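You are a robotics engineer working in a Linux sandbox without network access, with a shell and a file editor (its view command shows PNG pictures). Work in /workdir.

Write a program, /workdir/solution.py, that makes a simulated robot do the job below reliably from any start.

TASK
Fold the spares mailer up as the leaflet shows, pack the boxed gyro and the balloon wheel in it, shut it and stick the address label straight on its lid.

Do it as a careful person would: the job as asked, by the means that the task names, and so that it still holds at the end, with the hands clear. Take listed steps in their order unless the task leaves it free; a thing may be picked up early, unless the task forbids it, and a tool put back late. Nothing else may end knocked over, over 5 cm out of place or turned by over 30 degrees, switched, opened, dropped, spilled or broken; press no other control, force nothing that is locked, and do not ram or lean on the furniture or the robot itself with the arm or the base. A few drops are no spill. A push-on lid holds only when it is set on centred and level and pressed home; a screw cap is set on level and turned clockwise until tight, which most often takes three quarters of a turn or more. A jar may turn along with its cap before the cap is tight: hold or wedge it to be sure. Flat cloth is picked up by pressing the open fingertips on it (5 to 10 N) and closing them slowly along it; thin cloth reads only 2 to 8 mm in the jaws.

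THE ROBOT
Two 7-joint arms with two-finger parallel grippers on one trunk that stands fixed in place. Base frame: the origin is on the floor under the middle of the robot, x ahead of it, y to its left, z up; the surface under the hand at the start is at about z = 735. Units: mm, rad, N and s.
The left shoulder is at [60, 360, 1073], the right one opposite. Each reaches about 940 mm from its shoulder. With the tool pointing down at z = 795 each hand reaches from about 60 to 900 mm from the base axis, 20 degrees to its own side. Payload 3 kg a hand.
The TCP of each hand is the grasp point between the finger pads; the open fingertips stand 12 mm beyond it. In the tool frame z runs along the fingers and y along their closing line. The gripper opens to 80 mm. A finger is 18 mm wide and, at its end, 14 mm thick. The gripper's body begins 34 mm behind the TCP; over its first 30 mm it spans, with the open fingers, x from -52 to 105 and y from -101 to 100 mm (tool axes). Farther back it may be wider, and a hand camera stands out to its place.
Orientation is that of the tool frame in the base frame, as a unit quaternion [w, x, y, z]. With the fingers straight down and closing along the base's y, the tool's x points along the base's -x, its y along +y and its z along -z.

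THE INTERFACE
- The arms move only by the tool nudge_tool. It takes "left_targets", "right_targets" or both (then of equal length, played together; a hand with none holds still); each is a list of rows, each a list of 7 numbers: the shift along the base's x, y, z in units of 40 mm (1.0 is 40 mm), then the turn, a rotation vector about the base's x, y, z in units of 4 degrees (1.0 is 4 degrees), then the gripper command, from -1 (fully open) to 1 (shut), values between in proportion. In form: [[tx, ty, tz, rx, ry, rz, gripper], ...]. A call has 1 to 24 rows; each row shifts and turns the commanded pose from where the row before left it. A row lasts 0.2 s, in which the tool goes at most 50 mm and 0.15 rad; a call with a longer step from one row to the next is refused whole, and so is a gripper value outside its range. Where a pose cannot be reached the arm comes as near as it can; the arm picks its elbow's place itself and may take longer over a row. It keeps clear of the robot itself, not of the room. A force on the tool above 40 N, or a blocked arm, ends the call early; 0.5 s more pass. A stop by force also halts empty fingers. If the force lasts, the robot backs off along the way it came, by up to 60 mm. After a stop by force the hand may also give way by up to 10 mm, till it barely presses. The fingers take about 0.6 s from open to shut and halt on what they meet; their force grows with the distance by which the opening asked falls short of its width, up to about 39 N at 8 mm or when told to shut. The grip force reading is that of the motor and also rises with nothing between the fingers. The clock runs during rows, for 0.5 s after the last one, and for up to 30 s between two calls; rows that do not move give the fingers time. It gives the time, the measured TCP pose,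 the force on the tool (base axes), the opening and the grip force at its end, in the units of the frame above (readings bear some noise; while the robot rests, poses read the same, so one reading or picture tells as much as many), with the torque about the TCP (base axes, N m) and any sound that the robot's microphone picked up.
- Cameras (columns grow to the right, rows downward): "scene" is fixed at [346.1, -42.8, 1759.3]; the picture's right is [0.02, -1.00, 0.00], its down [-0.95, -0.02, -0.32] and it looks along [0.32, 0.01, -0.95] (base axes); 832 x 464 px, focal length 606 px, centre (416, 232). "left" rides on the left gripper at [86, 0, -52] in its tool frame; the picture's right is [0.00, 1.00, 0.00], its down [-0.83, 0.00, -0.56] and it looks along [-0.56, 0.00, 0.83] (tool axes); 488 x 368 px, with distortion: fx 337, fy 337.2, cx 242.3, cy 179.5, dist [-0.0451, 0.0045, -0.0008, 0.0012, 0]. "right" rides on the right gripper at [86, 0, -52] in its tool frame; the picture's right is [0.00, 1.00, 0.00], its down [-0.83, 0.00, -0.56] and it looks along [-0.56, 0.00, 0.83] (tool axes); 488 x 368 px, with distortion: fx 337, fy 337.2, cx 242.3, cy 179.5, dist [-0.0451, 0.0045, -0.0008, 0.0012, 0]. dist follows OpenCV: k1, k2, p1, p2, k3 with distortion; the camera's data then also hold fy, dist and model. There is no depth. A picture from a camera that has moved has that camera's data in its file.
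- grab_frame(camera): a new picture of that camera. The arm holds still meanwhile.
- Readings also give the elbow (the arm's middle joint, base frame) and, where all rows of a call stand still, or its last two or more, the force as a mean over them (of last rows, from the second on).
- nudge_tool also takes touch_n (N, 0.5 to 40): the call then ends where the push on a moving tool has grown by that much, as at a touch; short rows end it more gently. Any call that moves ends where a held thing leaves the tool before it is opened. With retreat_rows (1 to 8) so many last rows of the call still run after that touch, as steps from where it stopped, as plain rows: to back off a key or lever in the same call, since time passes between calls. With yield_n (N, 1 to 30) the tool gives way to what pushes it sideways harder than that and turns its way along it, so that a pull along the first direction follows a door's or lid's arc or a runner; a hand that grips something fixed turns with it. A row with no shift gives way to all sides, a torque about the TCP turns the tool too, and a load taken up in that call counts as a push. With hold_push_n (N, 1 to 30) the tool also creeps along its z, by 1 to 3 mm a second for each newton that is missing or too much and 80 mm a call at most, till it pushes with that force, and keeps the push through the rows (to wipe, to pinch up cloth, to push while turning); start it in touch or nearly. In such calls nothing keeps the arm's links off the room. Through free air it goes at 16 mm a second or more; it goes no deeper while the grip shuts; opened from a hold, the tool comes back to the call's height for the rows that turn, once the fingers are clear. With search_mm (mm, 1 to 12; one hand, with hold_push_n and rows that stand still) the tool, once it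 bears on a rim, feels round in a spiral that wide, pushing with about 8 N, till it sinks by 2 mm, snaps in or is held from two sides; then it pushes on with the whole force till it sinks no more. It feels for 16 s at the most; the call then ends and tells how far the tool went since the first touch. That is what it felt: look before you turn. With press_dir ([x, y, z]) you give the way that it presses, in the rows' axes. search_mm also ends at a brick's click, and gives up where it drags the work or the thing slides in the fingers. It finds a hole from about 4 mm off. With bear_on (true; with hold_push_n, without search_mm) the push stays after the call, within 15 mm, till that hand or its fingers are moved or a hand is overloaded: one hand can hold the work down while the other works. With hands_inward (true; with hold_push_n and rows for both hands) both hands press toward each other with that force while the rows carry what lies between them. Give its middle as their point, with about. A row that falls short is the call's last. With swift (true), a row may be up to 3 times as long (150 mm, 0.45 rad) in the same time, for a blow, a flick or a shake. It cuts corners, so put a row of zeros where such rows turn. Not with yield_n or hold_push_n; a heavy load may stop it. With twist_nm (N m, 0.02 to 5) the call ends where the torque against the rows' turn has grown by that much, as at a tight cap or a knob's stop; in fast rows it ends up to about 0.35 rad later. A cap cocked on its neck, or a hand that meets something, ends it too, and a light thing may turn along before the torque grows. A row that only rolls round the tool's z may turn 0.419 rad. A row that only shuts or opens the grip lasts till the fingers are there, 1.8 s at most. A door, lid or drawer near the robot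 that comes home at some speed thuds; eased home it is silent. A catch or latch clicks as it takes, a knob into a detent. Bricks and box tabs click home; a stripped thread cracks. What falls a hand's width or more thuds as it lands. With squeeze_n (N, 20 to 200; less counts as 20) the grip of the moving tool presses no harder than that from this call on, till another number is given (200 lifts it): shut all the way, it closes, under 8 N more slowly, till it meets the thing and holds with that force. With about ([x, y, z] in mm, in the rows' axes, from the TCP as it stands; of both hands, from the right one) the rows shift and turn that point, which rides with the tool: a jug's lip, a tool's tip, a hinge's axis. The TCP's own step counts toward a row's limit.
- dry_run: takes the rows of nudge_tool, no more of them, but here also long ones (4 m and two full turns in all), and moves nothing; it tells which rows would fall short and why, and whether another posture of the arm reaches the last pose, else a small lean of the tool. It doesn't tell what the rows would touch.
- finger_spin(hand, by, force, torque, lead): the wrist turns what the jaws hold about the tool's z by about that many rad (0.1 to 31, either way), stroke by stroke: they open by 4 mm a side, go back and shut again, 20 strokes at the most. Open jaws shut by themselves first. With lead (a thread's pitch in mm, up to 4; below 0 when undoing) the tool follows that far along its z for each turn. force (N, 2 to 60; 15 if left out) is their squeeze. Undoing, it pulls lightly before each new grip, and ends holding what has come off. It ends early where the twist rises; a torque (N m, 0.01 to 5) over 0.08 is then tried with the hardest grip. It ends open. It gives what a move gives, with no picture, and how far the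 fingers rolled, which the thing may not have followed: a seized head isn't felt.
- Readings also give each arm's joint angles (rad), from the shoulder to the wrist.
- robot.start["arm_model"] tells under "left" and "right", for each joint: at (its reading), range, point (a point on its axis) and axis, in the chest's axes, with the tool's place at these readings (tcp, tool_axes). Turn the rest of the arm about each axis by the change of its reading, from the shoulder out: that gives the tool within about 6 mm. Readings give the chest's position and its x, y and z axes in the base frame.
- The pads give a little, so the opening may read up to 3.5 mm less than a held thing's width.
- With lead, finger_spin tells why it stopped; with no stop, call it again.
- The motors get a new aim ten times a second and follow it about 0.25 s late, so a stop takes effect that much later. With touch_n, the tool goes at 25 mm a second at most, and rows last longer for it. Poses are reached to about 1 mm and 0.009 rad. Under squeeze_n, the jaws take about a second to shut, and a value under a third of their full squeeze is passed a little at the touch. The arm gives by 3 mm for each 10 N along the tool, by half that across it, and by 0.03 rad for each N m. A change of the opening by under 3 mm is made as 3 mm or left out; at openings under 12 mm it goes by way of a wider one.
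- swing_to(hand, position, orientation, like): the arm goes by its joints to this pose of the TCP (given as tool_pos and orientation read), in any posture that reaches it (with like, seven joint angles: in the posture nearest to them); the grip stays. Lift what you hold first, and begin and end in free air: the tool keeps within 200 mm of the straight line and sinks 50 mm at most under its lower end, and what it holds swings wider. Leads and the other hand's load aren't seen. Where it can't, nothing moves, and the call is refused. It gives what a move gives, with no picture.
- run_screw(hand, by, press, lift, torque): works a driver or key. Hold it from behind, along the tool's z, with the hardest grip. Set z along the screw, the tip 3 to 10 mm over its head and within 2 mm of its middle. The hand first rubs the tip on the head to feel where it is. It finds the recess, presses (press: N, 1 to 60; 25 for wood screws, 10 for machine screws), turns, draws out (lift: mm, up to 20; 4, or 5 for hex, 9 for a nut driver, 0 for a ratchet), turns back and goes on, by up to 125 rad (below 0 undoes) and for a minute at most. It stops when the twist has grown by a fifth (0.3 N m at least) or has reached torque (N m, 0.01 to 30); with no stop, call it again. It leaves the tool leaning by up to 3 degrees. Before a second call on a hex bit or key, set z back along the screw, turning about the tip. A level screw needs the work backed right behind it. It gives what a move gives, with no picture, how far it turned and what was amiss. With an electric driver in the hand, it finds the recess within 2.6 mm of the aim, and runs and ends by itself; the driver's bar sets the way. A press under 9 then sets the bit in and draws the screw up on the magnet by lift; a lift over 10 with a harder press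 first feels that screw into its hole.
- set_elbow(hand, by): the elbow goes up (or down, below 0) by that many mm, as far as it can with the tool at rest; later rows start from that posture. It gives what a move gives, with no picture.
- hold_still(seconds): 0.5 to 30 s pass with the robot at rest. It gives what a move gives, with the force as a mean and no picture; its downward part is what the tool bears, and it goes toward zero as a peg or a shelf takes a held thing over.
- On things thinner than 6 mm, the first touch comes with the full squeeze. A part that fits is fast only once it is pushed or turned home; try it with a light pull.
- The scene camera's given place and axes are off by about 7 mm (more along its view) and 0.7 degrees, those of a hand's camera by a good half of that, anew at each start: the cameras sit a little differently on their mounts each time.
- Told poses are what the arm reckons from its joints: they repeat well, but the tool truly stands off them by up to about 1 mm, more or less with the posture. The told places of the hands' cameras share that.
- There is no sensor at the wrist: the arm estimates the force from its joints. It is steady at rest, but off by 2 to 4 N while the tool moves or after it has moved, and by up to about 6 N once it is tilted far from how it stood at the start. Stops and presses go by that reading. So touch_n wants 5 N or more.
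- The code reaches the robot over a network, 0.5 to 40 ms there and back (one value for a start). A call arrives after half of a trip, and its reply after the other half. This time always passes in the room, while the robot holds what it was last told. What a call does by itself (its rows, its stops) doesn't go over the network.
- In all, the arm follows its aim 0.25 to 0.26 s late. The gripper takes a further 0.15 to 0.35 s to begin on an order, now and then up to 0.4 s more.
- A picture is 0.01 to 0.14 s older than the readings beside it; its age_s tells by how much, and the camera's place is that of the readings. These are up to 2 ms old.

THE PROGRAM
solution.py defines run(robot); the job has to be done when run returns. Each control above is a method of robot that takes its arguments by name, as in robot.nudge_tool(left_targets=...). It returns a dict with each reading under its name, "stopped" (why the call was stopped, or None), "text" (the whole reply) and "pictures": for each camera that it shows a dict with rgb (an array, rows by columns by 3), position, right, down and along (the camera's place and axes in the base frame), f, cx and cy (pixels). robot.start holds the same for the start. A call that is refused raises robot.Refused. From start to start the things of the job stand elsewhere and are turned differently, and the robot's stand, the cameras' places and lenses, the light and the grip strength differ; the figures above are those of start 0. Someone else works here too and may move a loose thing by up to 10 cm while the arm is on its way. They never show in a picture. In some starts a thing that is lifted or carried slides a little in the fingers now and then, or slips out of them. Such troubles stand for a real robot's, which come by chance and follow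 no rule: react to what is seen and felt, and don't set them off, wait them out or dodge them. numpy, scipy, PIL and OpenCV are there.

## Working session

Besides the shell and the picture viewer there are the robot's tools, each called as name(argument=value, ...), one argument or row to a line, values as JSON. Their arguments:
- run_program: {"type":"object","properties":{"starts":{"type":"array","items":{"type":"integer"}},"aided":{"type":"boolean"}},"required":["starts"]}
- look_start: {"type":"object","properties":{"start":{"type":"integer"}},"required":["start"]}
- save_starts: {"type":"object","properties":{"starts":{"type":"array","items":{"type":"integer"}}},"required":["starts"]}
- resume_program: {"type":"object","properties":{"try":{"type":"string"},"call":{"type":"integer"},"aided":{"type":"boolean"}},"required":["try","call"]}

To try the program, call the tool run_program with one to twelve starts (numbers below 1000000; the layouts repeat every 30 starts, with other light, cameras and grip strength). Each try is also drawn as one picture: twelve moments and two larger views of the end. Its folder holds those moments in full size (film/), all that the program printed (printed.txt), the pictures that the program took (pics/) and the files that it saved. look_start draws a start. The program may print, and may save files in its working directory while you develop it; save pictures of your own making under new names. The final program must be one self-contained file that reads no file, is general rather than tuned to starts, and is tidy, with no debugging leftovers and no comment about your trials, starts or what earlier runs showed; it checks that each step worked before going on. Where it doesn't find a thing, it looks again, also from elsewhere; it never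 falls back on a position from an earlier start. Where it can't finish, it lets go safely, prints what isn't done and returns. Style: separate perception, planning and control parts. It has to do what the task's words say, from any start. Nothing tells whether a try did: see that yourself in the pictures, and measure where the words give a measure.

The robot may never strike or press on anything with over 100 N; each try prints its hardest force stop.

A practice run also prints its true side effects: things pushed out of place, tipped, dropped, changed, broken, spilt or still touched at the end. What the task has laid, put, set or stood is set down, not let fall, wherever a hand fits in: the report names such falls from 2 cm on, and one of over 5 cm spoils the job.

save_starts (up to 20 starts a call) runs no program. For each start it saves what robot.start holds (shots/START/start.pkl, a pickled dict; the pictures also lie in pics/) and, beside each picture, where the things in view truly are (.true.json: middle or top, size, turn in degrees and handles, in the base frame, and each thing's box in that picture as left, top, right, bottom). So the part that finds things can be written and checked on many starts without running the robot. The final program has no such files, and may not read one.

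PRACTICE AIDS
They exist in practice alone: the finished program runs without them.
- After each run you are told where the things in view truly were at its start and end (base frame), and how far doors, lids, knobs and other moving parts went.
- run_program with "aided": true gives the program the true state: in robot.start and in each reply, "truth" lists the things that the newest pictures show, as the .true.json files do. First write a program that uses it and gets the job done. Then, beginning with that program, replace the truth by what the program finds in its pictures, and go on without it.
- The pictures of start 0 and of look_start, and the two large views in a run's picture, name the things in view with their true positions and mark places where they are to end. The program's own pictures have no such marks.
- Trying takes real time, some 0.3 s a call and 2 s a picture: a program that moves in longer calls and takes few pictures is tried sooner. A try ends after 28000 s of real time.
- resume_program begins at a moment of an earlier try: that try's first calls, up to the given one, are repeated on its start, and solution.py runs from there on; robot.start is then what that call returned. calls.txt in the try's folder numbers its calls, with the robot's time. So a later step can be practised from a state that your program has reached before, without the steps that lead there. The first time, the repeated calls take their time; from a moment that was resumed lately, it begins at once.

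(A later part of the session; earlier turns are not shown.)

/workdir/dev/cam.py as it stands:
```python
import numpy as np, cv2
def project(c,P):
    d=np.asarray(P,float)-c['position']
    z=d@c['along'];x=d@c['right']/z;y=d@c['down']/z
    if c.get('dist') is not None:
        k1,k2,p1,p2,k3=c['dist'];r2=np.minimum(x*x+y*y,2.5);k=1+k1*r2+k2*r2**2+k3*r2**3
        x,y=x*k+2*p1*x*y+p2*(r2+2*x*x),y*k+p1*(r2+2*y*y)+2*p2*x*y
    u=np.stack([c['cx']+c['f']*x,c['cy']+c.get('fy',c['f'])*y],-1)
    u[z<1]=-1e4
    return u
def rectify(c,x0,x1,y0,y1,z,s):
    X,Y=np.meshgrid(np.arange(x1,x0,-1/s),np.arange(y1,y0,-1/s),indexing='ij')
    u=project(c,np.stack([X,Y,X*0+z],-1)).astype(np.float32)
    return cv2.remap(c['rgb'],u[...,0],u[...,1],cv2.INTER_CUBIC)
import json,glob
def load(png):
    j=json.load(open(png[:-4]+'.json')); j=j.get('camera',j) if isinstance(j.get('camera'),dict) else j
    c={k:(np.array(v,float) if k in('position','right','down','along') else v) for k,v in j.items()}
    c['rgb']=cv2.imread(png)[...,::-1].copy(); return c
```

```bash
cd /workdir; ls; ls src dev; cat src/a_base.py
```

```text
__pycache__
dev
mk.sh
pics
runs
shots
solution.py
src
start0
tmp
tools_mont.py
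dev:
cam.py
chk.py
ikscan.py
lib0.py
lib1.py
lib2.py
lib3.py
model.py
mont.py
pt.py
run.py
t1.py
t2.py
t3.py
t4.py
t5.py
t6.py
t7.py

src:
a_base.py
b_percep.py
"""Fold the spares mailer, pack the gyro and the wheel, shut it and stick the label on.

Parts: geometry (what the things look like), perception (where they are), control (how the
arms move), planning (where the hands go) and the job (the steps and their checks).
Lengths are in mm and angles in degrees. A mailer's frame has u ahead, v to the left and z up
from the middle of its base panel.
"""
import math
import re

import cv2
import numpy as np
from scipy.spatial.transform import Rotation, Slerp

HANDS = ("left", "right")
SIDE = {"left": 1, "right": -1}
OTHER = {"left": "right", "right": "left"}


class Trouble(Exception):
    """A step did not work."""


# ------------------------------------------------------------------ geometry

BOARD_Z = 747.0
CARD = 3.0
CARD_Z = BOARD_Z + CARD / 2
HALF_BASE = 56.5
WALL = 57.5
LID = 110.0
LABEL_Z = 822.0 - CARD_Z


def sin(degrees):
    return math.sin(math.radians(degrees))


def cos(degrees):
    return math.cos(math.radians(degrees))


def rot_x(degrees):
    c, s = cos(degrees), sin(degrees)
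    return np.array([[1, 0, 0], [0, c, -s], [0, s, c]])


def rot_y(degrees):
    c, s = cos(degrees), sin(degrees)
    return np.array([[c, 0, s], [0, 1, 0], [-s, 0, c]])


def rot_z(degrees):
    c, s = cos(degrees), sin(degrees)
    return np.array([[c, -s, 0], [s, c, 0], [0, 0, 1]])


class Frame:
    """An origin and axes in the base frame."""

    def __init__(self, origin, axes):
        self.origin = np.asarray(origin, float)
        self.axes = axes

    @classmethod
    def on_board(cls, x, y, yaw=0.0):
        return cls((x, y, CARD_Z), rot_z(yaw))

    @classmethod
    def of(cls, state):
        return cls.on_board(state["x"], state["y"], state["yaw"])

    def point(self, local):
        return self.origin + np.asarray(local, float) @ self.axes.T

    def local(self, point):
        return (np.asarray(point, float) - self.origin) @ self.axes

    def moved(self, offset, turn=np.eye(3)):
        return Frame(self.point(offset), self.axes @ turn)

    def hinged(self, pivot, turn):
        return self.moved(pivot - turn @ pivot, turn)


class Slab:
    """A convex outline with a thickness, and points spread along its edges."""

    def __init__(self, outline, low, high, spacing=5.0, blind=()):
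        corners = np.array(outline, float)
        if cv2.contourArea(corners.astype(np.float32), True) < 0:
            corners = corners[::-1]
        self.corners = corners
        normals, offsets, points, tangents = [(0, 0, 1), (0, 0, -1)], [high, -low], [], []
        for a, b in zip(corners, np.roll(corners, -1, 0)):
            length = np.linalg.norm(b - a)
            along = (b - a) / length
            normals.append((along[1], -along[0], 0))
            offsets.append(along[1] * a[0] - along[0] * a[1])
            count = max(1, round(length / spacing))
            for k in range(count):
                u, v = a + (b - a) * (k + 0.5) / count
                if not any(u0 < abs(u) < u1 and v0 < abs(v) < v1 for u0, u1, v0, v1 in blind):
                    points += [(u, v, low), (u, v, high)]
                    tangents += [(*along, 0)] * 2
            if high - low > 2 * spacing:
                heights = np.arange(low + spacing / 2, high, spacing)
                points += [(*a, z) for z in heights]
                tangents += [(0, 0, 1)] * len(heights)
        self.normals, self.offsets = np.array(normals, float), np.array(offsets, float)
        self.points, self.tangents = np.array(points, float), np.array(tangents, float)

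    def crossed(self, eye, rays):
        """Which rays from the eye (all in the slab's own frame) pass through it."""
        slope = rays @ self.normals.T
        reach = (self.offsets - self.normals @ eye) / np.where(np.abs(slope) < 1e-12, 1e-12, slope)
        enter = np.where(slope < 0, reach, 0).max(1)
        return enter < np.where(slope >= 0, reach, np.inf).min(1)


class Solid:
    """A rigid thing on the board: one slab, placed by x, y and yaw."""

    def __init__(self, outline, low, high, colour):
        self.slabs = {"body": Slab(outline, low, high, 4.0)}
        self.colour = colour

    def frames(self, state):
        return {"body": Frame.of(state)}


class Mailer:
    """The die-cut blank: panels that turn about their creases by the angles of a state."""

    colour = "card"

    def __init__(self):
        def both(half):
            return half + [(u, -v) for u, v in half[::-1]]

        outlines = {
            "base": both([(-56.5, 98), (56.5, 98)]),
            "front": both([(-56.5, 95), (-114, 95)]),
            "back": both([(56.5, 95), (114, 95)]),
            "lid": both([(114, 88), (225, 88)]),
            "tuck": both([(224, 83), (260, 83), (272, 77), (278, 62)]),
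        }
        self.creases = {"front": ("base", "u", -56.5), "back": ("base", "u", 56.5),
                        "lid": ("back", "u", 114), "tuck": ("lid", "u", 224)}
        ear = [(59.5, 95), (59.5, 145), (63, 148.6), (96.5, 148.6), (110.4, 124.6), (112.4, 95)]
        wing = [(118, 87), (121, 100.5), (131, 113), (146, 125.6), (164.5, 136.5), (200.3, 136.5), (218.7, 87)]
        flaps = {
            "front ear": ("front", 95, [(-u, v) for u, v in ear]),
            "back ear": ("back", 95, ear),
            "outer": ("base", 98, [(-58, 98), (58, 98), (58, 158), (-58, 158)]),
            "top": ("{} outer", 156.5, [(-54, 156.5), (54, 156.5), (54, 163.5), (-54, 163.5)]),
            "inner": ("{} top", 163.5, [(-54, 163.5), (54, 163.5), (50.7, 220.4), (-50.7, 220.4)]),
            "wing": ("lid", 87, wing),
        }
        for hand, side in SIDE.items():
            for name, (parent, v_crease, outline) in flaps.items():
                outlines[f"{hand} {name}"] = [(u, side * v) for u, v in outline]
                self.creases[f"{hand} {name}"] = (parent.format(hand), "v", side * v_crease)
        notch_and_tabs = [(105, 120, -1, 14), (15, 45, 215, 225)]
        self.slabs = {name: Slab(outline, -CARD / 2, CARD / 2, blind=notch_and_tabs)
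                      for name, outline in outlines.items()}

    def frames(self, state):
        frames = {"base": Frame.of(state)}
        for name, (parent, across, at) in self.creases.items():
            angle = math.copysign(1, at) * state.get(name, 0.0)
            if across == "u":
                frames[name] = frames[parent].hinged(np.array([at, 0, 0]), rot_y(-angle))
            else:
                frames[name] = frames[parent].hinged(np.array([0, at, 0]), rot_x(angle))
        return frames


def rectangle(length, width):
    return [(a * length / 2, b * width / 2) for a, b in ((1, 1), (-1, 1), (-1, -1), (1, -1))]


MAILER = Mailer()
GYRO = Solid(rectangle(45, 75), -CARD / 2, 17 - CARD / 2, "blue")
LABEL = Solid(rectangle(90, 66), LABEL_Z - 0.2, LABEL_Z, "white")
```

```bash
cd /workdir; cat src/b_percep.py; cat dev/pt.py
```

```text
# ---------------------------------------------------------------- perception

class View:
    """One picture with its camera.

    The camera's mount corrects its told place: a shift and a turn in its own axes, then a shift
    and a tilt of its arm in the base's x and y.
    """

    def __init__(self, name, shot, mounts):
        self.name, self.mounts = name, mounts
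        self.eye = np.array(shot["position"], float)
        told = np.column_stack([shot["right"], shot["down"], shot["along"]])
        self.axes = Rotation.from_matrix(told).as_matrix()
        self.focal = np.array([shot["f"], shot.get("fy", shot["f"])], float)
        self.centre = np.array([shot["cx"], shot["cy"]], float)
        self.dist = np.zeros(5) if shot.get("dist") is None else np.array(shot["dist"], float)
        rgb = np.asarray(shot["rgb"], np.float32)
        self.height, self.width = rgb.shape[:2]
        self.grey = rgb @ np.float32([0.3, 0.59, 0.11])
        red, green, blue = np.log(cv2.GaussianBlur(rgb, (0, 0), 0.7) + 6).transpose(2, 0, 1)
        self.tints = {"card": red - blue, "blue": blue - red, "white": 0.6 * green,
                      "yellow": green - blue}

    def frame(self):
        mount = self.mounts[self.name]
        turn = rot_x(mount[3]) @ rot_y(mount[4]) @ rot_z(mount[5])
        arm = Frame(self.eye + [mount[6], mount[7], 0], rot_x(mount[8]) @ rot_y(mount[9]) @ self.axes)
        return arm.moved(mount[:3], turn)

    def pixels(self, local):
        """Pixels of points given in the camera's own frame."""
        depth = np.maximum(local[..., 2], 1e-3)
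        x, y = local[..., 0] / depth, local[..., 1] / depth
        k1, k2, p1, p2, k3 = self.dist
        r2 = np.minimum(x * x + y * y, 2.5)
        gain = 1 + r2 * (k1 + r2 * (k2 + r2 * k3))
        bent = np.stack([x * gain + 2 * p1 * x * y + p2 * (r2 + 2 * x * x),
                         y * gain + p1 * (r2 + 2 * y * y) + 2 * p2 * x * y], -1)
        return np.clip(self.centre + self.focal * bent, -1e4, 1e4)

    def project(self, points):
        return self.pixels(self.frame().local(points))

    def shows(self, pixels, margin=5):
        """Which pixels lie in the picture and, for a hand's camera, above its own fingers."""
        bottom = self.height - margin if self.name == "scene" else 0.75 * self.height
        x, y = pixels[..., 0], pixels[..., 1]
        return (x > margin) & (x < self.width - margin) & (y > margin) & (y < bottom)

    @staticmethod
    def sample(image, pixels):
        grid = np.asarray(pixels, np.float32)
        return cv2.remap(image, grid[..., 0], grid[..., 1], cv2.INTER_LINEAR,
                         borderMode=cv2.BORDER_REPLICATE)


class Outline:
    """The points of a shape's edges that stand against the background in one view."""

    def __init__(self, shape, state, view):
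        self.view = view
        frames, camera = shape.frames(state), view.frame()
        self.names = np.concatenate([[name] * len(slab.points) for name, slab in shape.slabs.items()])
        self.local = np.vstack([slab.points for slab in shape.slabs.values()])
        points = camera.local(self.points(frames))
        tangents = np.vstack([slab.tangents @ frames[name].axes.T
                              for name, slab in shape.slabs.items()]) @ camera.axes
        rays = points / np.linalg.norm(points, axis=1)[:, None]
        across = np.cross(rays, tangents)
        size = np.linalg.norm(across, axis=1)
        across /= np.maximum(size, 1e-9)[:, None] * view.focal[0]

        def covered(offset):
            probes = (rays + offset * across) @ camera.axes.T
            return np.any([slab.crossed(frames[name].local(camera.origin), probes @ frames[name].axes)
                           for name, slab in shape.slabs.items()], 0)

        one, other = covered(0.05), covered(-0.05)
        across[one] *= -1
        pixels = view.pixels(points)
        keep = (one != other) & ~covered(2.5) & ~covered(5) & covered(-2.5)
        keep &= (size > 0.3) & (points[:, 2] > 40) & view.shows(pixels)
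        along = (view.pixels(points + 0.1 * tangents) - pixels)[keep]
        normals = along[:, ::-1] * [1, -1] / np.linalg.norm(along, axis=1)[:, None]
        outward = (view.pixels(rays + across) - pixels)[keep]
        self.normals = normals * np.sign((normals * outward).sum(1))[:, None]
        self.names, self.local, self.pixels = self.names[keep], self.local[keep], pixels[keep]
        self.scale = view.focal[0] / points[keep, 2]

    def points(self, frames):
        points = np.zeros_like(self.local)
        for name, frame in frames.items():
            own = self.names == name
            points[own] = frame.point(self.local[own])
        return points

    def measure(self, colour, reach):
        """How many pixels outward the true edge lies from each point; nan where none is seen."""
        if not len(self.pixels):
            return np.zeros(0)
        limit = np.clip(reach * self.scale, 2.5, 45)[:, None]
        steps = np.arange(-math.ceil(limit.max()) - 5, math.ceil(limit.max()) + 5.1, 0.5)
        line = self.pixels[:, None] + self.normals[:, None] * steps[:, None]
        beside = self.normals[:, None, ::-1] * [1, -1]
        tint, grey = (np.mean([self.view.sample(image, line + k * beside) for k in (-1, 0, 1)], 0)
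                      for image in (self.view.tints[colour], self.view.grey))
        drop = np.mean([np.roll(tint, k, 1) - np.roll(tint, -k, 1) for k in (2, 4, 6)], 0)
        peak = (drop >= np.roll(drop, 1, 1)) & (drop >= np.roll(drop, -1, 1))
        valid = peak & (drop > 0.22) & (np.abs(steps) <= limit) & self.view.shows(line)
        best = np.argmax(valid * np.minimum(drop, 0.45) * np.exp(-(steps / limit) ** 2), 1)
        near = np.abs(steps - steps[best][:, None]) <= 2
        slope = np.roll(grey, 1, 1) - np.roll(grey, -1, 1)
        slope *= np.sign((slope * near).sum(1))[:, None]
        sharp = (slope * near).max(1) > 5
        weight = np.where(sharp[:, None], slope, drop) * near
        weight = np.maximum(weight - 0.4 * weight.max(1)[:, None], 0)
        offset = (weight * steps).sum(1) / np.maximum(weight.sum(1), 1e-9)
        return np.where(valid.any(1), offset, np.nan)


class Fit:
    """A shape's state that lays its outline best onto the edges in some views.

    spread names what may change and by about how much; reach is how far off the edges may be;
    cameras names those whose mounts are calibrated along with it.
    """

    EDGE_PIXELS = 1.0
    MOUNT_SPREAD = np.array([5.0, 5.0, 6.0, 0.5, 0.5, 0.5, 0.4, 0.4, 0.15, 0.15])

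    def __init__(self, shape, guess, spread, views, reach=12.0, cameras=()):
        self.shape, self.state, self.views = shape, dict(guess), views
        self.free, self.cameras = list(spread), cameras
        sigma = np.concatenate([list(spread.values())] + [self.MOUNT_SPREAD] * len(cameras))
        first = self._values()
        for span in [max(2.5, reach * 0.7 ** k) for k in range(int(3 * math.log(reach)) + 2)]:
            outlines = [Outline(shape, self.state, view) for view in views]
            offsets = np.concatenate([o.measure(shape.colour, span) for o in outlines])
            scale = np.concatenate([np.maximum(0.7, 0.3 * span * o.scale) for o in outlines])
            seen = np.isfinite(offsets)
            slopes, values = self._slopes(outlines)[seen], self._values()
            step = np.zeros(len(values))
            for _ in range(6):
                weight = 1 / (1 + ((offsets[seen] - slopes @ step) / scale[seen]) ** 2) ** 2
                weighted = slopes.T * weight / (scale[seen] / 0.7 * self.EDGE_PIXELS) ** 2
                information = weighted @ slopes + np.diag(sigma ** -2.0)
                step = np.linalg.solve(information, weighted @ offsets[seen] + (first - values) / sigma ** 2)
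            self._assign(values + step)
        self.error = dict(zip(self.free, np.sqrt(np.diag(np.linalg.inv(information)))))
        self.outlines = [Outline(shape, self.state, view) for view in views]
        self.offsets = np.concatenate([o.measure(shape.colour, 2.5) for o in self.outlines])
        self.names = np.concatenate([o.names for o in self.outlines])
        self.matched = np.abs(np.nan_to_num(self.offsets, nan=9.0)) < 1.5

    def support(self, *panels):
        """The share of the outline (of these panels) that the pictures bear out."""
        own = np.isin(self.names, panels) if panels else np.ones(len(self.names), bool)
        return self.matched[own].sum() / max(own.sum(), 8)

    def _values(self):
        mounts = [self.views[0].mounts[name] for name in self.cameras]
        return np.concatenate([[self.state.get(key, 0.0) for key in self.free]] + mounts)

    def _assign(self, values):
        self.state.update(zip(self.free, values))
        for name, mount in zip(self.cameras, values[len(self.free):].reshape(-1, len(self.MOUNT_SPREAD))):
            self.views[0].mounts[name] = mount.copy()

    def _slopes(self, outlines):
        values, columns = self._values(), []
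        for change in 0.01 * np.eye(len(values)):
            self._assign(values + change)
            frames = self.shape.frames(self.state)
            columns.append(np.concatenate([((o.view.project(o.points(frames)) - o.pixels) * o.normals).sum(1)
                                           for o in outlines]) / 0.01)
        self._assign(values)
        return np.array(columns).T
import sys,glob,json,time
sys.path.insert(0,'/workdir/dev')
import cam
for f in sorted(glob.glob('/workdir/src/[a-c]_*.py')): exec(compile(open(f).read(),f,'exec'))
np.set_printoptions(precision=2,suppress=True,linewidth=200)
def mounts0(): return {n:np.zeros(10) for n in ('left','right','scene')}
def view(png,mounts): return View(png[:-4].split('_')[-1],cam.load(png),mounts) 
def overlay(fit,pngs,sc=1.0):
    out=[];i=0
    for o,p in zip(fit.outlines,pngs):
        im=cv2.resize(cv2.imread(p),None,fx=sc,fy=sc,interpolation=cv2.INTER_CUBIC)
        for px,m in zip(o.pixels,fit.matched[i:i+len(o.pixels)]): cv2.circle(im,tuple(np.round((px+.5)*sc-.5).astype(int)),1,(0,255,0) if m else (0,0,255),-1)
        i+=len(o.pixels); cv2.putText(im,p.split('/')[-1][:-4],(5,15),0,0.5,(0,255,255),1); out.append(im)
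    return out
def sheet(ims,cols,path='/workdir/tmp/a.png'):
    H=max(i.shape[0] for i in ims);W=max(i.shape[1] for i in ims)
    ims=[np.pad(i,((0,H-i.shape[0]),(0,W-i.shape[1]),(0,0))) for i in ims]
    while len(ims)%cols: ims.append(ims[0]*0)
    cv2.imwrite(path,np.vstack([np.hstack(ims[i:i+cols]) for i in range(0,len(ims),cols)]))
TRUE={1:(572,-71,13),4:(572,-120,0),9:(572,80,0),19:(565,96,0),22:(576,-51,-4),28:(565,-5,0)}
```

```bash
cd /workdir; cat dev/lib0.py dev/lib1.py
```

```text
import numpy as np, cv2, math, pickle, json, re
from scipy.spatial.transform import Rotation as Rot, Slerp
np.set_printoptions(precision=1, suppress=True, linewidth=200)
DOWN = np.array([[-1.,0,0],[0,1,0],[0,0,-1]])
def rv(axis, deg): 
    a=np.array(axis,float); return Rot.from_rotvec(a/np.linalg.norm(a)*math.radians(deg)).as_matrix()
def Rx(d): return rv([1,0,0],d)
def Ry(d): return rv([0,1,0],d)
def Rz(d): return rv([0,0,1],d)
def q2m(q): return Rot.from_quat([q[1],q[2],q[3],q[0]]).as_matrix()
def m2q(m):
    q=Rot.from_matrix(m).as_quat(); return [float(q[3]),float(q[0]),float(q[1]),float(q[2])]
HANDS=('left','right')
class Arms:
    def __init__(s, robot):
        s.r=robot; s.last=robot.start; s.n=0
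        s.p={h:np.array(s.last[h+'_tool_pos'],float) for h in HANDS}
        s.R={h:q2m(s.last[h+'_orientation']) for h in HANDS}
        s.g={h:s.last[h+'_gripper_width'] for h in HANDS}
    def meas(s,h): return np.array(s.last[h+'_tool_pos'],float), q2m(s.last[h+'_orientation'])
    def sync(s,h): s.p[h],s.R[h]=s.meas(h)
    def rows(s,h,poses):
        out=[];p,R=s.p[h],s.R[h]
        for (p2,R2,g) in poses:
            out.append([float(v) for v in np.r_[(p2-p)/40, np.degrees(Rot.from_matrix(R2@R.T).as_rotvec())/4, np.clip(1-g/40,-1,1)]])
            p,R=p2,R2
        return out
    def line(s,a,b,n):
        sl=Slerp([0,1],Rot.from_matrix([a[1],b[1]]))
        return [(a[0]+(b[0]-a[0])*t, sl(t).as_matrix(), b[2]) for t in np.arange(1,n+1)/n]
    def count(s,a,b,step=40,turn=7):
        return max(1,math.ceil(np.linalg.norm(b[0]-a[0])/step), math.ceil(np.degrees(Rot.from_matrix(b[1]@a[1].T).magnitude())/turn))
    def play(s,paths,**kw):
        n=len(next(iter(paths.values()))); i=0
        while i<n:
            args={h+'_targets':s.rows(h,paths[h][i:i+24]) for h in paths}
            s.last=s.r.nudge_tool(**args,**kw)
            if s.last.get('sound'): print('SOUND',s.last['sound'])
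            for h in paths: s.p[h],s.R[h],s.g[h]=paths[h][i:i+24][-1]
            why=s.last['stopped']
            if not why:
                if any(np.linalg.norm(s.meas(h)[0]-s.p[h])>22 for h in paths):
                    print('SHORT',s.last['text'][-300:]); s.report('short'); raise RuntimeError('short')
                i+=24; continue
            print('STOPPED',why[:70])
            if 'touch_n' not in kw and 'left the tool' not in why: s.report('stop'); raise RuntimeError('stop')
            for h in HANDS: s.sync(h)
            if 'left the tool' not in why: break
            row=re.search(r'row (\d+)',why); i+=max(1,int(row.group(1))-1) if row else 24
            if i>=n: i=n-1
        return s.last
    def move(s,step=40,turn=7,n=None,left=None,right=None,**kw):
        T={}
        for h,t in (('left',left),('right',right)):
            if t is not None:
                t=list(t)+[None]*(3-len(t))
                T[h]=(s.p[h] if t[0] is None else np.array(t[0],float), s.R[h] if t[1] is None else t[1], s.g[h] if t[2] is None else t[2])
        n=n or max(s.count((s.p[h],s.R[h]),T[h],step,turn) for h in T)
        return s.play({h:s.line((s.p[h],s.R[h]),T[h],n) for h in T},**kw)
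    def report(s,tag=''):
        for h in HANDS:
            p,R=s.meas(h)
            print(tag,h,'p',p,'err',p-s.p[h],'aerr %.1f'%np.degrees(Rot.from_matrix(R@s.R[h].T).magnitude()),'F',s.last[h+'_wrist_force'],'w',s.last[h+'_gripper_width'],'q',s.last[h+'_joint angles'])
SHORT={'front wall':'F','back wall':'B','lid':'lid','left front ear':'LFe','right front ear':'RFe','left back ear':'LBe','right back ear':'RBe','left outer wall':'Lo','left wall top':'Lt','left inner wall':'Li','right outer wall':'Ro','right wall top':'Rt','right inner wall':'Ri','left lid wing':'Lw','right lid wing':'Rw'}
def things(r): return {t['name']:t for t in r.get('truth',[])}
def tr(r,tag=''):
    T=things(r); m=T.get('spares mailer')
    s=' '.join('%s=%.0f'%(SHORT.get(n[14:],n[14:]),t['now']) for n,t in sorted(T.items()) if 'now' in t)
    print(tag,(m['centre'],m['yaw'],m['tilt']) if m else None,'|',s, '|', r.get('sound',''))
class Frame:
    def __init__(s,c,yaw): s.c=np.array([c[0],c[1],748.5]); s.R=Rz(yaw)
    def P(s,*p): return s.c+s.R@np.array(p,float)
def mframe(r):
    m=things(r)['spares mailer']; return Frame(m['centre'],m['yaw']+90)
SIDE={'left':1,'right':-1}
OTHER={'left':'right','right':'left'}
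def sind(a): return math.sin(math.radians(a))
def cosd(a): return math.cos(math.radians(a))
def pose(M,h,at,psi=0,back=0,out=0,g=0,pt=(0,0,12)):
    """at: (u, v toward own side, z) of the tool point pt=(toward camera, toward own side at psi 0, along)"""
    s=SIDE[h]; R=M.R@Rx(-s*out)@Ry(back)@Rz(-s*psi)@DOWN
    return (M.P(at[0],s*at[1],at[2])-R@np.array([pt[0],s*pt[1],pt[2]],float),R,g)
def fs(A): return ' '.join('%s F%s e%s'%(h[0],np.round(A.last[h+'_wrist_force']).astype(int).tolist(),np.round(A.meas(h)[0]-A.p[h]).astype(int).tolist()) for h in HANDS)
def st(A,tag):
    T=things(A.last); m=T.get('spares mailer')
    s=' '.join('%s=%.0f'%(SHORT.get(n[14:],n[14:]),t['now']) for n,t in sorted(T.items()) if 'now' in t and abs(t['now'])>1.5)
    print('%s t%.0f'%(tag,A.last['clock']),('%s y%g t%g'%([int(x) for x in m['centre']],m['yaw']+90,m['tilt'])) if m else None,'|',s,'|',fs(A),A.last.get('sound') or '')
def hold(A,s):
    A.last=A.r.hold_still(seconds=s)
    if A.last.get('sound'): print('SOUND',A.last['sound'])
def via(A,h,*poses,step=45,turn=8,**kw):
    cur=(A.p[h],A.R[h]); path=[]
    for p in poses:
        path+=A.line(cur,p,A.count(cur,p,step,turn)); cur=p
    return A.play({h:path},**kw)
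def both(A,L,R,step=45,turn=8,**kw):
    out={h:[] for h in HANDS}; cur={h:(A.p[h],A.R[h]) for h in HANDS}
    for l,r in zip(L,R):
        T={'left':l,'right':r}; n=max(A.count(cur[h],T[h],step,turn) for h in HANDS)
        for h in HANDS: out[h]+=A.line(cur[h],T[h],n); cur[h]=T[h]
    return A.play(out,**kw)
def duo(A,paths,**kw): return both(A,paths['left'],paths['right'],**kw)
def p0(A,M,push=35):
    P=lambda u,z:{h:pose(M,h,(u,190,z),psi=-90) for h in HANDS}
    seq=lambda *a:{h:[p[h] for p in a] for h in HANDS}
    duo(A,seq(P(74,120),P(74,15)))
    duo(A,seq(P(74,-0.4),P(65.6-push,-0.4)),step=6); st(A,'pushed')
    duo(A,seq(P(70-push,0),P(70-push,100)))
def p1(A,M,back,front,top=103):
    B=lambda z:pose(M,back,(101,60,z),180,25,10,0,(7,-10,12))
    duo(A,{back:[pose(M,back,(90,150,120),60,0,0,0),B(60),B(6)],
           front:[pose(M,front,(-120,120,120),0,-10,0,0),pose(M,front,(-135,75,60),0,-24,0,0),pose(M,front,(-119,75,0),0,-24,0,0,(-9,0,-18))]})
    via(A,back,B(-6),step=2); st(A,'hold')
    def at(a):
        out=np.clip((a-20)/2,0,20)
        if a<66: return pose(M,front,(56.5-170.5*cosd(a),75,170.5*sind(a)),0,-24,out,0,(-9,0,-10))
        return pose(M,front,(56.5-148*cosd(a)-1.5,75,148*sind(a)),0,-24,out,0,(-9,0,12))
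    via(A,front,*[at(a) for a in (0,2,4,7,10,14,20)],step=8); st(A,'lift20')
    via(A,front,*[at(a) for a in range(30,81,10)]); st(A,'lift80')
    via(A,front,*[at(a) for a in (90,top)]); st(A,'top'); hold(A,5); st(A,'dwell')
    via(A,front,*[at(a) for a in (90,80,70,60,50,45)]); st(A,'back')
def tipdown(A,M,back,front):
    T=lambda u,z:pose(M,front,(u,40,z),0,-5,0,0)
    duo(A,{back:[pose(M,back,(110,70,40),180,15,10,0),pose(M,back,(150,120,200),180,0,0,0),pose(M,back,(205,160,205),165,0,0,80)],
           front:[pose(M,front,(-100,75,90),0,-15,10,0),T(-115,175),T(-40,175)]})
    via(A,front,*[T(56.5-150*cosd(a),150*sind(a)+4) for a in (60,50,40,30,20,10,3)],step=20); st(A,'down')
    via(A,front,pose(M,front,(-80,20,50),0,-10,0,80))
def overfold(A,M,back,front,uh=-48,top=140):
    Hd=lambda z:pose(M,front,(uh,0,z),0,-20,0,80,(7,0,12))
    def B(u,z,lean,psi=180,v=99): return pose(M,back,(u,v,z),psi,lean,10,80,(-9,46,12))
    duo(A,{front:[Hd(20),Hd(6)],back:[B(228,170,0,160,105),B(228,40,0,160,105)]})
    via(A,front,Hd(-7),step=2); st(A,'hold')
    def at(a,r=46): return B(56.5+r*cosd(a)+1.5*sind(a),r*sind(a)-1.5*cosd(a),25)
    via(A,back,B(195,35,5,170),B(150,35,18),step=25); st(A,'b150')
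    via(A,back,B(100,42,25),at(80),at(90),step=20); st(A,'b90')
    via(A,back,at(100),at(110),at(120),step=6); st(A,'b120')
    for a in range(135,181,7):
        via(A,back,at(a),step=4); st(A,'b%d'%a)
        if np.linalg.norm(A.last[back+'_wrist_force'])>19: break
    hold(A,10); st(A,'dwell')
    via(A,back,at(125),at(110),at(90),B(110,50,20),B(160,80,10),step=20); st(A,'free')
def base_hold(A,M,h,v0=125):
    Hd=lambda z:pose(M,h,(3,v0,z),-12,0,0,80)
    via(A,h,Hd(40),Hd(5)); via(A,h,Hd(-11),step=2.5); st(A,'hold')
def f_at(M,h,a,lean=-24,c=30):
    if a<90+lean: return pose(M,h,(-56.5-57.5*cosd(a),c,57.5*sind(a)),0,lean,0,80,(-9,0,12-np.interp(a,(20,60),(22,12))))
    return pose(M,h,(-56.5-46*cosd(a)-1.5*sind(a),c,46*sind(a)-1.5*cosd(a)),0,lean,0,80,(-9,0,12))
def fold_f(A,M,h,top=140):
    via(A,h,pose(M,h,(-140,30,40),0,-24,0,80),pose(M,h,(-119,30,0),0,-24,0,80,(-9,0,-18)))
    via(A,h,*[f_at(M,h,a) for a in (0,5,10,20,30,45,60,75,90)],step=8); st(A,'f90')
    via(A,h,*[f_at(M,h,a) for a in (110,125)],step=6); st(A,'f125')
    for a in range(135,181,7):
        via(A,h,f_at(M,h,a),step=4); st(A,'f%d'%a)
        if np.linalg.norm(A.last[h+'_wrist_force'])>19: break
    hold(A,10); st(A,'dwell')
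    via(A,h,*[f_at(M,h,a) for a in (120,100,80)],pose(M,h,(-95,70,45),0,-20,0,80),step=20); st(A,'ffree')
def fe_at(M,h,e,r=40):
    return pose(M,h,(-60+r*sind(e)-1.5*cosd(e),95+r*cosd(e)+1.5*sind(e),30),0,-10,0,80,(np.interp(e,(80,100),(-9,9)),-53,12))
def be_at(M,h,e,r=42):
    return pose(M,h,(60-r*sind(e)+1.5*cosd(e),95+r*cosd(e)+1.5*sind(e),44-e/12),0,np.interp(e,(30,100),(-30,-20)),0,80,(np.interp(e,(80,100),(9,-9)),-53,2))
def shift(P,M,h,d): return (P[0]+M.R@np.array([d[0],SIDE[h]*d[1],d[2]]),P[1],P[2])
def ears(A,M,h,top=130):
    via(A,h,shift(fe_at(M,h,0),M,h,(-20,0,10)),*[fe_at(M,h,e) for e in range(0,top+1,13)],step=30); st(A,'fe'); hold(A,2)
    via(A,h,*[fe_at(M,h,e) for e in (110,90,70)],shift(fe_at(M,h,70),M,h,(10,52,0)),step=30); st(A,'fe free')
    b=be_at(M,h,0)
    via(A,h,shift(b,M,h,(-30,26,0)),shift(b,M,h,(5,26,0)),shift(b,M,h,(5,0,0)),step=30); st(A,'be in')
    via(A,h,*[be_at(M,h,e) for e in range(0,top+1,13)],step=30); st(A,'be'); hold(A,2)
    via(A,h,*[be_at(M,h,e) for e in (110,90,70)],shift(be_at(M,h,70),M,h,(-10,40,0)),step=30); st(A,'be free')
def swap1(A,M,back,front):
    duo(A,{back:[pose(M,back,(175,160,260),180,0,0,80),pose(M,back,(100,170,250),90,0,0,80),pose(M,back,(-5,150,220),-12,0,0,80),pose(M,back,(0,130,120),-12,0,0,80)],
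           front:[pose(M,front,(-45,10,30),0,-20,0,80),pose(M,front,(-100,40,50),0,-24,0,40),pose(M,front,(-140,55,50),0,-24,0,40),pose(M,front,(-140,55,40),0,-24,0,40)]})
def w_at(M,h,v,z,out,g,off=13,u=0): return pose(M,h,(u,v,z),0,0,out,g,(0,-(g/2+off),12))
def snap(A,h):
    A.r.grab_frame(camera=h)
def raise_wall(A,M,h):
    via(A,h,w_at(M,h,160,70,0,0),w_at(M,h,227,60,0,0),w_at(M,h,227,4,0,0))
    via(A,h,w_at(M,h,227,-2.5,0,0),w_at(M,h,217,-2.5,0,0),step=3); st(A,'edge')
    W=lambda v,z,l,g=0:w_at(M,h,v,z,l,g)
    via(A,h,W(216.5,3,0),W(215,10,8),W(212.5,19,16),step=5); st(A,'w19')
    via(A,h,W(207,29,22),W(200,36,25),step=5); st(A,'w36')
    via(A,h,W(178,38,25),step=5); st(A,'w38')
    via(A,h,W(170,52,25),step=5); st(A,'w52')
    via(A,h,W(158,70,25),step=8); st(A,'w70'); snap(A,h)
    via(A,h,W(140,86,25),step=8); st(A,'w86')
    via(A,h,W(120,97,25),step=8); st(A,'w97')
    via(A,h,W(120,97,25,80),W(97,103,25,80),step=8); st(A,'w90')
def roll_wall(A,M,h):
    via(A,h,*[w_at(M,h,95+46*cosd(a),61+46*sind(a),25,np.interp(a,(130,165),(80,60))) for a in (105,120,135,150,165)],step=8); st(A,'r165'); snap(A,h)
    via(A,h,w_at(M,h,50,59,25,55,0),step=5); st(A,'r180'); snap(A,h)
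    via(A,h,w_at(M,h,53,38,20,49.5,0),step=4); st(A,'r210'); snap(A,h)
    via(A,h,w_at(M,h,68,24,8,32,0),step=4); st(A,'r240'); snap(A,h)
    via(A,h,w_at(M,h,80,22,0,20,0),w_at(M,h,89.5,22,0,10,0),step=3); st(A,'r270'); snap(A,h)
def ang(A,n):
    t=things(A.last).get('spares mailer '+n); return t and t['now']
```

```bash
cd /workdir; cat dev/lib2.py
```

```text
def overfold(A,M,back,front,uh=-48,goal=150):
    Hd=lambda z:pose(M,front,(uh,0,z),0,-20,0,80,(7,0,12))
    def B(u,z,lean,psi=180,v=99,out=10): return pose(M,back,(u,v,z),psi,lean,out,80,(-9,46,12))
    duo(A,{front:[Hd(20),Hd(6)],back:[B(228,170,0,160,105),B(228,40,0,160,105)]})
    via(A,front,Hd(-9),step=2); st(A,'hold')
    def at(a,r=46): return B(56.5+r*cosd(a)+1.5*sind(a),r*sind(a)-1.5*cosd(a),25,180,np.interp(a,(100,125),(99,78)),np.interp(a,(105,135),(10,2)))
    via(A,back,B(195,35,5,170),B(150,35,18),B(100,42,25),at(80),at(90),step=22); st(A,'b90')
    via(A,back,at(100),at(110),at(120),at(135),step=6); st(A,'b135')
    for a in range(145,181,5):
        via(A,back,at(a),step=3); hold(A,1); st(A,'b%d'%a)
        if (ang(A,'back wall') or 0)>goal-2 or np.linalg.norm(A.last[back+'_wrist_force'])>27: break
    hold(A,9); st(A,'dwell')
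    via(A,back,at(135),at(125),at(110),at(95),step=12);via(A,back,B(110,50,20),B(160,80,10),step=20); st(A,'free')
def fp_at(M,h,a,g=44,v=80): return pose(M,h,(-56.5-57.5*cosd(a),v,57.5*sind(a)),90,-24,0,g,(0,-g/2,0))
def fgrip(M,h,z,g,v=80): return pose(M,h,(-56.5+z*0.03,v,z),90,2,0,g)
def shift(P,M,h,d): return (P[0]+M.R@np.array([d[0],SIDE[h]*d[1],d[2]]),P[1],P[2])
def swap1(A,M,back,front):
    f=fp_at(M,front,0)
    duo(A,{back:[pose(M,back,(175,160,260),180,0,0,80),pose(M,back,(100,190,250),90,0,0,80),pose(M,back,(-10,150,220),-12,0,0,80),pose(M,back,(-10,100,120),-12,0,0,80)],
           front:[pose(M,front,(-50,10,30),0,-20,0,80),pose(M,front,(-110,80,60),20,-24,0,44),shift(f,M,front,(-15,0,60)),shift(f,M,front,(-8,0,30))]})
def pinch_f(A,M,h):
    via(A,h,shift(fp_at(M,h,0),M,h,(-6,0,0)))
    via(A,h,*[fp_at(M,h,a) for a in (0,5,10,20,30,45,60,70)],step=8); st(A,'f70')
    via(A,h,fgrip(M,h,30,44),step=8); via(A,h,fgrip(M,h,30,0)); st(A,'pinch')
    via(A,h,fgrip(M,h,26,0),step=2); st(A,'press')
def be1_at(M,h,u,v,g=80,up=0): return pose(M,h,(u,v,np.interp(u,(30,97),(22,30))),90,np.interp(u,(50,97),(0,-11)),30,g,(0,g/2,12+up))
def be_at(M,h,e,r=42,z=None):
    z=z or np.interp(e,(20,70,100,150),(34,32,22,12)); lean=np.interp(e,(20,90),(-30,-22))
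    along=np.interp(e,(70,95),(0,12))
    return pose(M,h,(58-r*sind(e)+1.5*cosd(e),95+r*cosd(e)+1.5*sind(e),z+(12-along)*0.85),0,lean,0,80,(np.interp(e,(80,100),(9,-9)),-53,along))
def fe_at(M,h,e,r=35):
    return pose(M,h,(-56.5+r*sind(e)-1.5*cosd(e),95+r*cosd(e)+1.5*sind(e),25),0,np.interp(e,(70,110),(-8,4)),0,80,(np.interp(e,(80,100),(-9,9)),-53,12))
def ears(A,M,h,top=158):
    via(A,h,be1_at(M,h,97,150,80,70),be1_at(M,h,97,138),step=30); st(A,'be1 in')
    via(A,h,be1_at(M,h,55,137),be1_at(M,h,55,137,50),be1_at(M,h,55,137,50),be1_at(M,h,55,137,50),be1_at(M,h,20,134,50),step=15); st(A,'be1')
    b=be_at(M,h,8)
    via(A,h,be1_at(M,h,35,137,50),be1_at(M,h,40,150,50,45),shift(b,M,h,(-25,40,25)),shift(b,M,h,(0,25,0)),b,step=30); st(A,'be in')
    via(A,h,*[be_at(M,h,e) for e in (25,40,55,70,80,90,100)],step=20); st(A,'be100')
    via(A,h,*[be_at(M,h,e) for e in np.linspace(100,top,6)[1:]],step=8); st(A,'be'); hold(A,6); st(A,'dwell')
    ears2(A,M,h,top)
def ears2(A,M,h,top=158):
    via(A,h,*[be_at(M,h,e,z=12) for e in (140,125,110,95)],shift(be_at(M,h,95,z=12),M,h,(-5,25,0)),step=12); st(A,'be free')
    via(A,h,shift(be_at(M,h,70),M,h,(-10,40,10))); ears3(A,M,h,top)
def ears3(A,M,h,top=158):
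    via(A,h,shift(fe_at(M,h,0),M,h,(40,35,55)))
    via(A,h,shift(fe_at(M,h,0),M,h,(20,35,0)),shift(fe_at(M,h,0),M,h,(-8,35,0)),shift(fe_at(M,h,0),M,h,(-8,0,0)),step=30)
    via(A,h,*[fe_at(M,h,e) for e in np.linspace(0,top,13)],step=20); st(A,'fe'); hold(A,6); st(A,'dwell')
    via(A,h,*[fe_at(M,h,e) for e in (140,125,110,95,80,70)],shift(fe_at(M,h,70),M,h,(10,30,10)),step=20); st(A,'fe free')
def base_hold(A,M,h,v0=85):
    Hd=lambda z:pose(M,h,(-10,v0,z),-12,0,0,80)
    via(A,h,Hd(40),Hd(5)); via(A,h,Hd(-11),step=2.5); st(A,'hold')
def roll_wall(A,M,h):
    via(A,h,*[w_at(M,h,95+46*cosd(a),61+46*sind(a),25,np.interp(a,(130,165),(80,60))) for a in (105,120,135,150,165)],w_at(M,h,50,59,25,55,0),step=10); st(A,'r180')
    via(A,h,w_at(M,h,53,38,20,49.5,0),w_at(M,h,68,24,8,32,0),step=5); st(A,'r240')
    via(A,h,w_at(M,h,80,22,0,20,0),w_at(M,h,87,22,0,14,0),step=3); st(A,'r270')
    W=lambda z,g:pose(M,h,(0,94.5,z),0,0,0,g)
    for z in (14,10,7,4):
        via(A,h,W(z,14),step=1.5); st(A,'z%d'%z)
        if A.last[h+'_wrist_force'][2]>27 or A.last.get('sound'): break
    via(A,h,W(z,0)); hold(A,1); st(A,'shut'); print(A.last[h+'_gripper_width'])
    via(A,h,W(z,30)); st(A,'open')
    via(A,h,W(30,80),W(90,80)); st(A,'up'); snap(A,h)
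def raise_wall(A,M,h):
    W=lambda v,z,l,g=0:w_at(M,h,v,z,l,g)
    via(A,h,W(160,70,0),W(227,60,0),W(227,4,0))
    via(A,h,W(227,-2,0),W(217,-2,0),step=1.7)
    via(A,h,W(216.5,3,0),W(215,10,8),W(212.5,19,16),W(207,29,22),W(200,36,25),W(178,38,25),W(170,52,25),step=5); st(A,'w52')
    via(A,h,W(158,70,25),W(140,86,25),W(120,97,25),step=10)
    via(A,h,W(120,97,25,80),W(97,103,25,80),step=8); st(A,'w90')
def nudge_b(A,M,h):
    T=lambda u,z:pose(M,h,(u,93,z),0,-15,0,0,(9,0,12))
    via(A,h,T(34,80),T(39,64)); via(A,h,T(38,56.5),T(26,51.5),T(22,51.5),step=2); st(A,'nudged')
    via(A,h,T(21,62),step=4); via(A,h,T(0,85)); st(A,'off')
def roll_wall(A,M,h):
    via(A,h,*[w_at(M,h,95+46*cosd(a),61+46*sind(a),25,np.interp(a,(130,165),(80,60))) for a in (105,120,135,150,165)],w_at(M,h,50,59,25,55,0),step=10); st(A,'r180')
    via(A,h,w_at(M,h,53,38,20,49.5,0),w_at(M,h,68,24,8,32,0),step=5); st(A,'r240'); lock(A,M,h)
def lock(A,M,h):
    W=lambda z,g,v=94.5:pose(M,h,(0,v,z),0,0,0,g)
    via(A,h,W(20,22,90),step=2); via(A,h,W(20,0,93),W(20,0)); hold(A,1.5); st(A,'pinch %.1f'%A.last[h+'_gripper_width'])
    via(A,h,W(4,0),step=1.7); st(A,'press')
    via(A,h,W(4,30)); st(A,'open')
    via(A,h,W(0,30),step=1.5); st(A,'home')
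    via(A,h,W(25,30),W(70,60)); st(A,'up')
def take_f(A,M,h,v=68):
    via(A,h,pose(M,h,(-15,130,95),0,0,0,40),pose(M,h,(-60,140,95),90,0,0,40),fgrip(M,h,80,40,v),fgrip(M,h,30,40,v))
    via(A,h,fgrip(M,h,30,0,v)); st(A,'take f')
def leave_f(A,M,h,v=80):
    via(A,h,fgrip(M,h,27,40,v)); via(A,h,fgrip(M,h,80,40,v),pose(M,h,(-50,190,90),90,0,25,80))
def lock(A,M,h):
    W=lambda z,g,v=94.5:pose(M,h,(0,v,z),0,0,0,g)
    via(A,h,W(22,22,90),step=2); via(A,h,W(22,0,93),W(22,0)); hold(A,1.0); st(A,'pinch %.1f'%A.last[h+'_gripper_width'])
    via(A,h,W(13,0),step=1.7); st(A,'press')
    via(A,h,W(13,30)); st(A,'open')
    via(A,h,W(1,30),step=1.7); st(A,'home')
    via(A,h,W(25,30),W(70,60)); st(A,'up')
def elbow_out(A,h,psi=0):
    A.last=A.r.swing_to(hand=h,position=[float(x) for x in A.p[h]],orientation=m2q(A.R[h]),like=[-0.25,0.8,0.8,2.1,-0.95,0.65,0.85-math.radians(psi)])
    A.sync(h); print('elbow',h,A.last[h+'_elbow'],A.last[h+'_joint angles'],A.last['clock'],A.last['stopped'])
def el(A): print('   elbows',[(A.last[h+'_elbow'],A.last[h+'_joint angles']) for h in HANDS])
def lock(A,M,h):
    W=lambda z,g,v=94.5:pose(M,h,(0,v,z),0,0,0,g)
    Z=lambda t:st(A,'%s w%.1f z%.1f'%(t,A.last[h+'_gripper_width'],A.last[h+'_tool_pos'][2]-12-748.5))
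    via(A,h,W(24,22,90),step=2); via(A,h,W(24,0,93),W(24,0)); Z('pinch')
    via(A,h,W(24,30,90)); via(A,h,W(3,30,90),step=1.7); hold(A,2); Z('crease')
    via(A,h,W(14.5,30,90),step=3); via(A,h,W(14.5,20,92),W(14.5,0),W(14.5,0),W(14.5,0),W(14.5,0)); Z('pinch')
    via(A,h,W(4,0),step=1.7); Z('press')
    via(A,h,W(4,30)); Z('open')
    via(A,h,W(2,30),step=1.7); Z('home')
    via(A,h,W(25,30),W(70,60)); st(A,'up')
def angs(A,*names): return ' '.join('%s=%s'%(n.split()[-2] if ' ' in n else n,ang(A,n)) for n in names)
def lock(A,M,h):
    W=lambda z,g,v=94.5:pose(M,h,(0,v,z),0,0,0,g)
    Z=lambda t:print('%s w%.1f z%.1f'%(t,A.last[h+'_gripper_width'],A.last[h+'_tool_pos'][2]-12-748.5),angs(A,h+' outer wall',h+' wall top',h+' inner wall'),fs(A))
    via(A,h,W(24,22,90),step=2); via(A,h,W(24,0,93),W(24,0)); Z('pinch')
    v=SIDE[h]*(M.R.T@(A.meas(h)[0]-M.c))[1]; print('v',v)
    K=lambda z,out:pose(M,h,(0,v,z),0,0,out,36,(0,-13,-34))
    via(A,h,W(24,36),W(24,36),W(24,36),K(68,15),step=10); via(A,h,K(54,15),step=1.7); Z('crease')
    for o in (10,6,3,1,-1,-3,-5):
        via(A,h,K(54,o),turn=1.5); Z('o%d'%o)
    via(A,h,K(49,-1),step=1.7); Z('home')
    via(A,h,W(25,36),W(70,60)); st(A,'up')
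```

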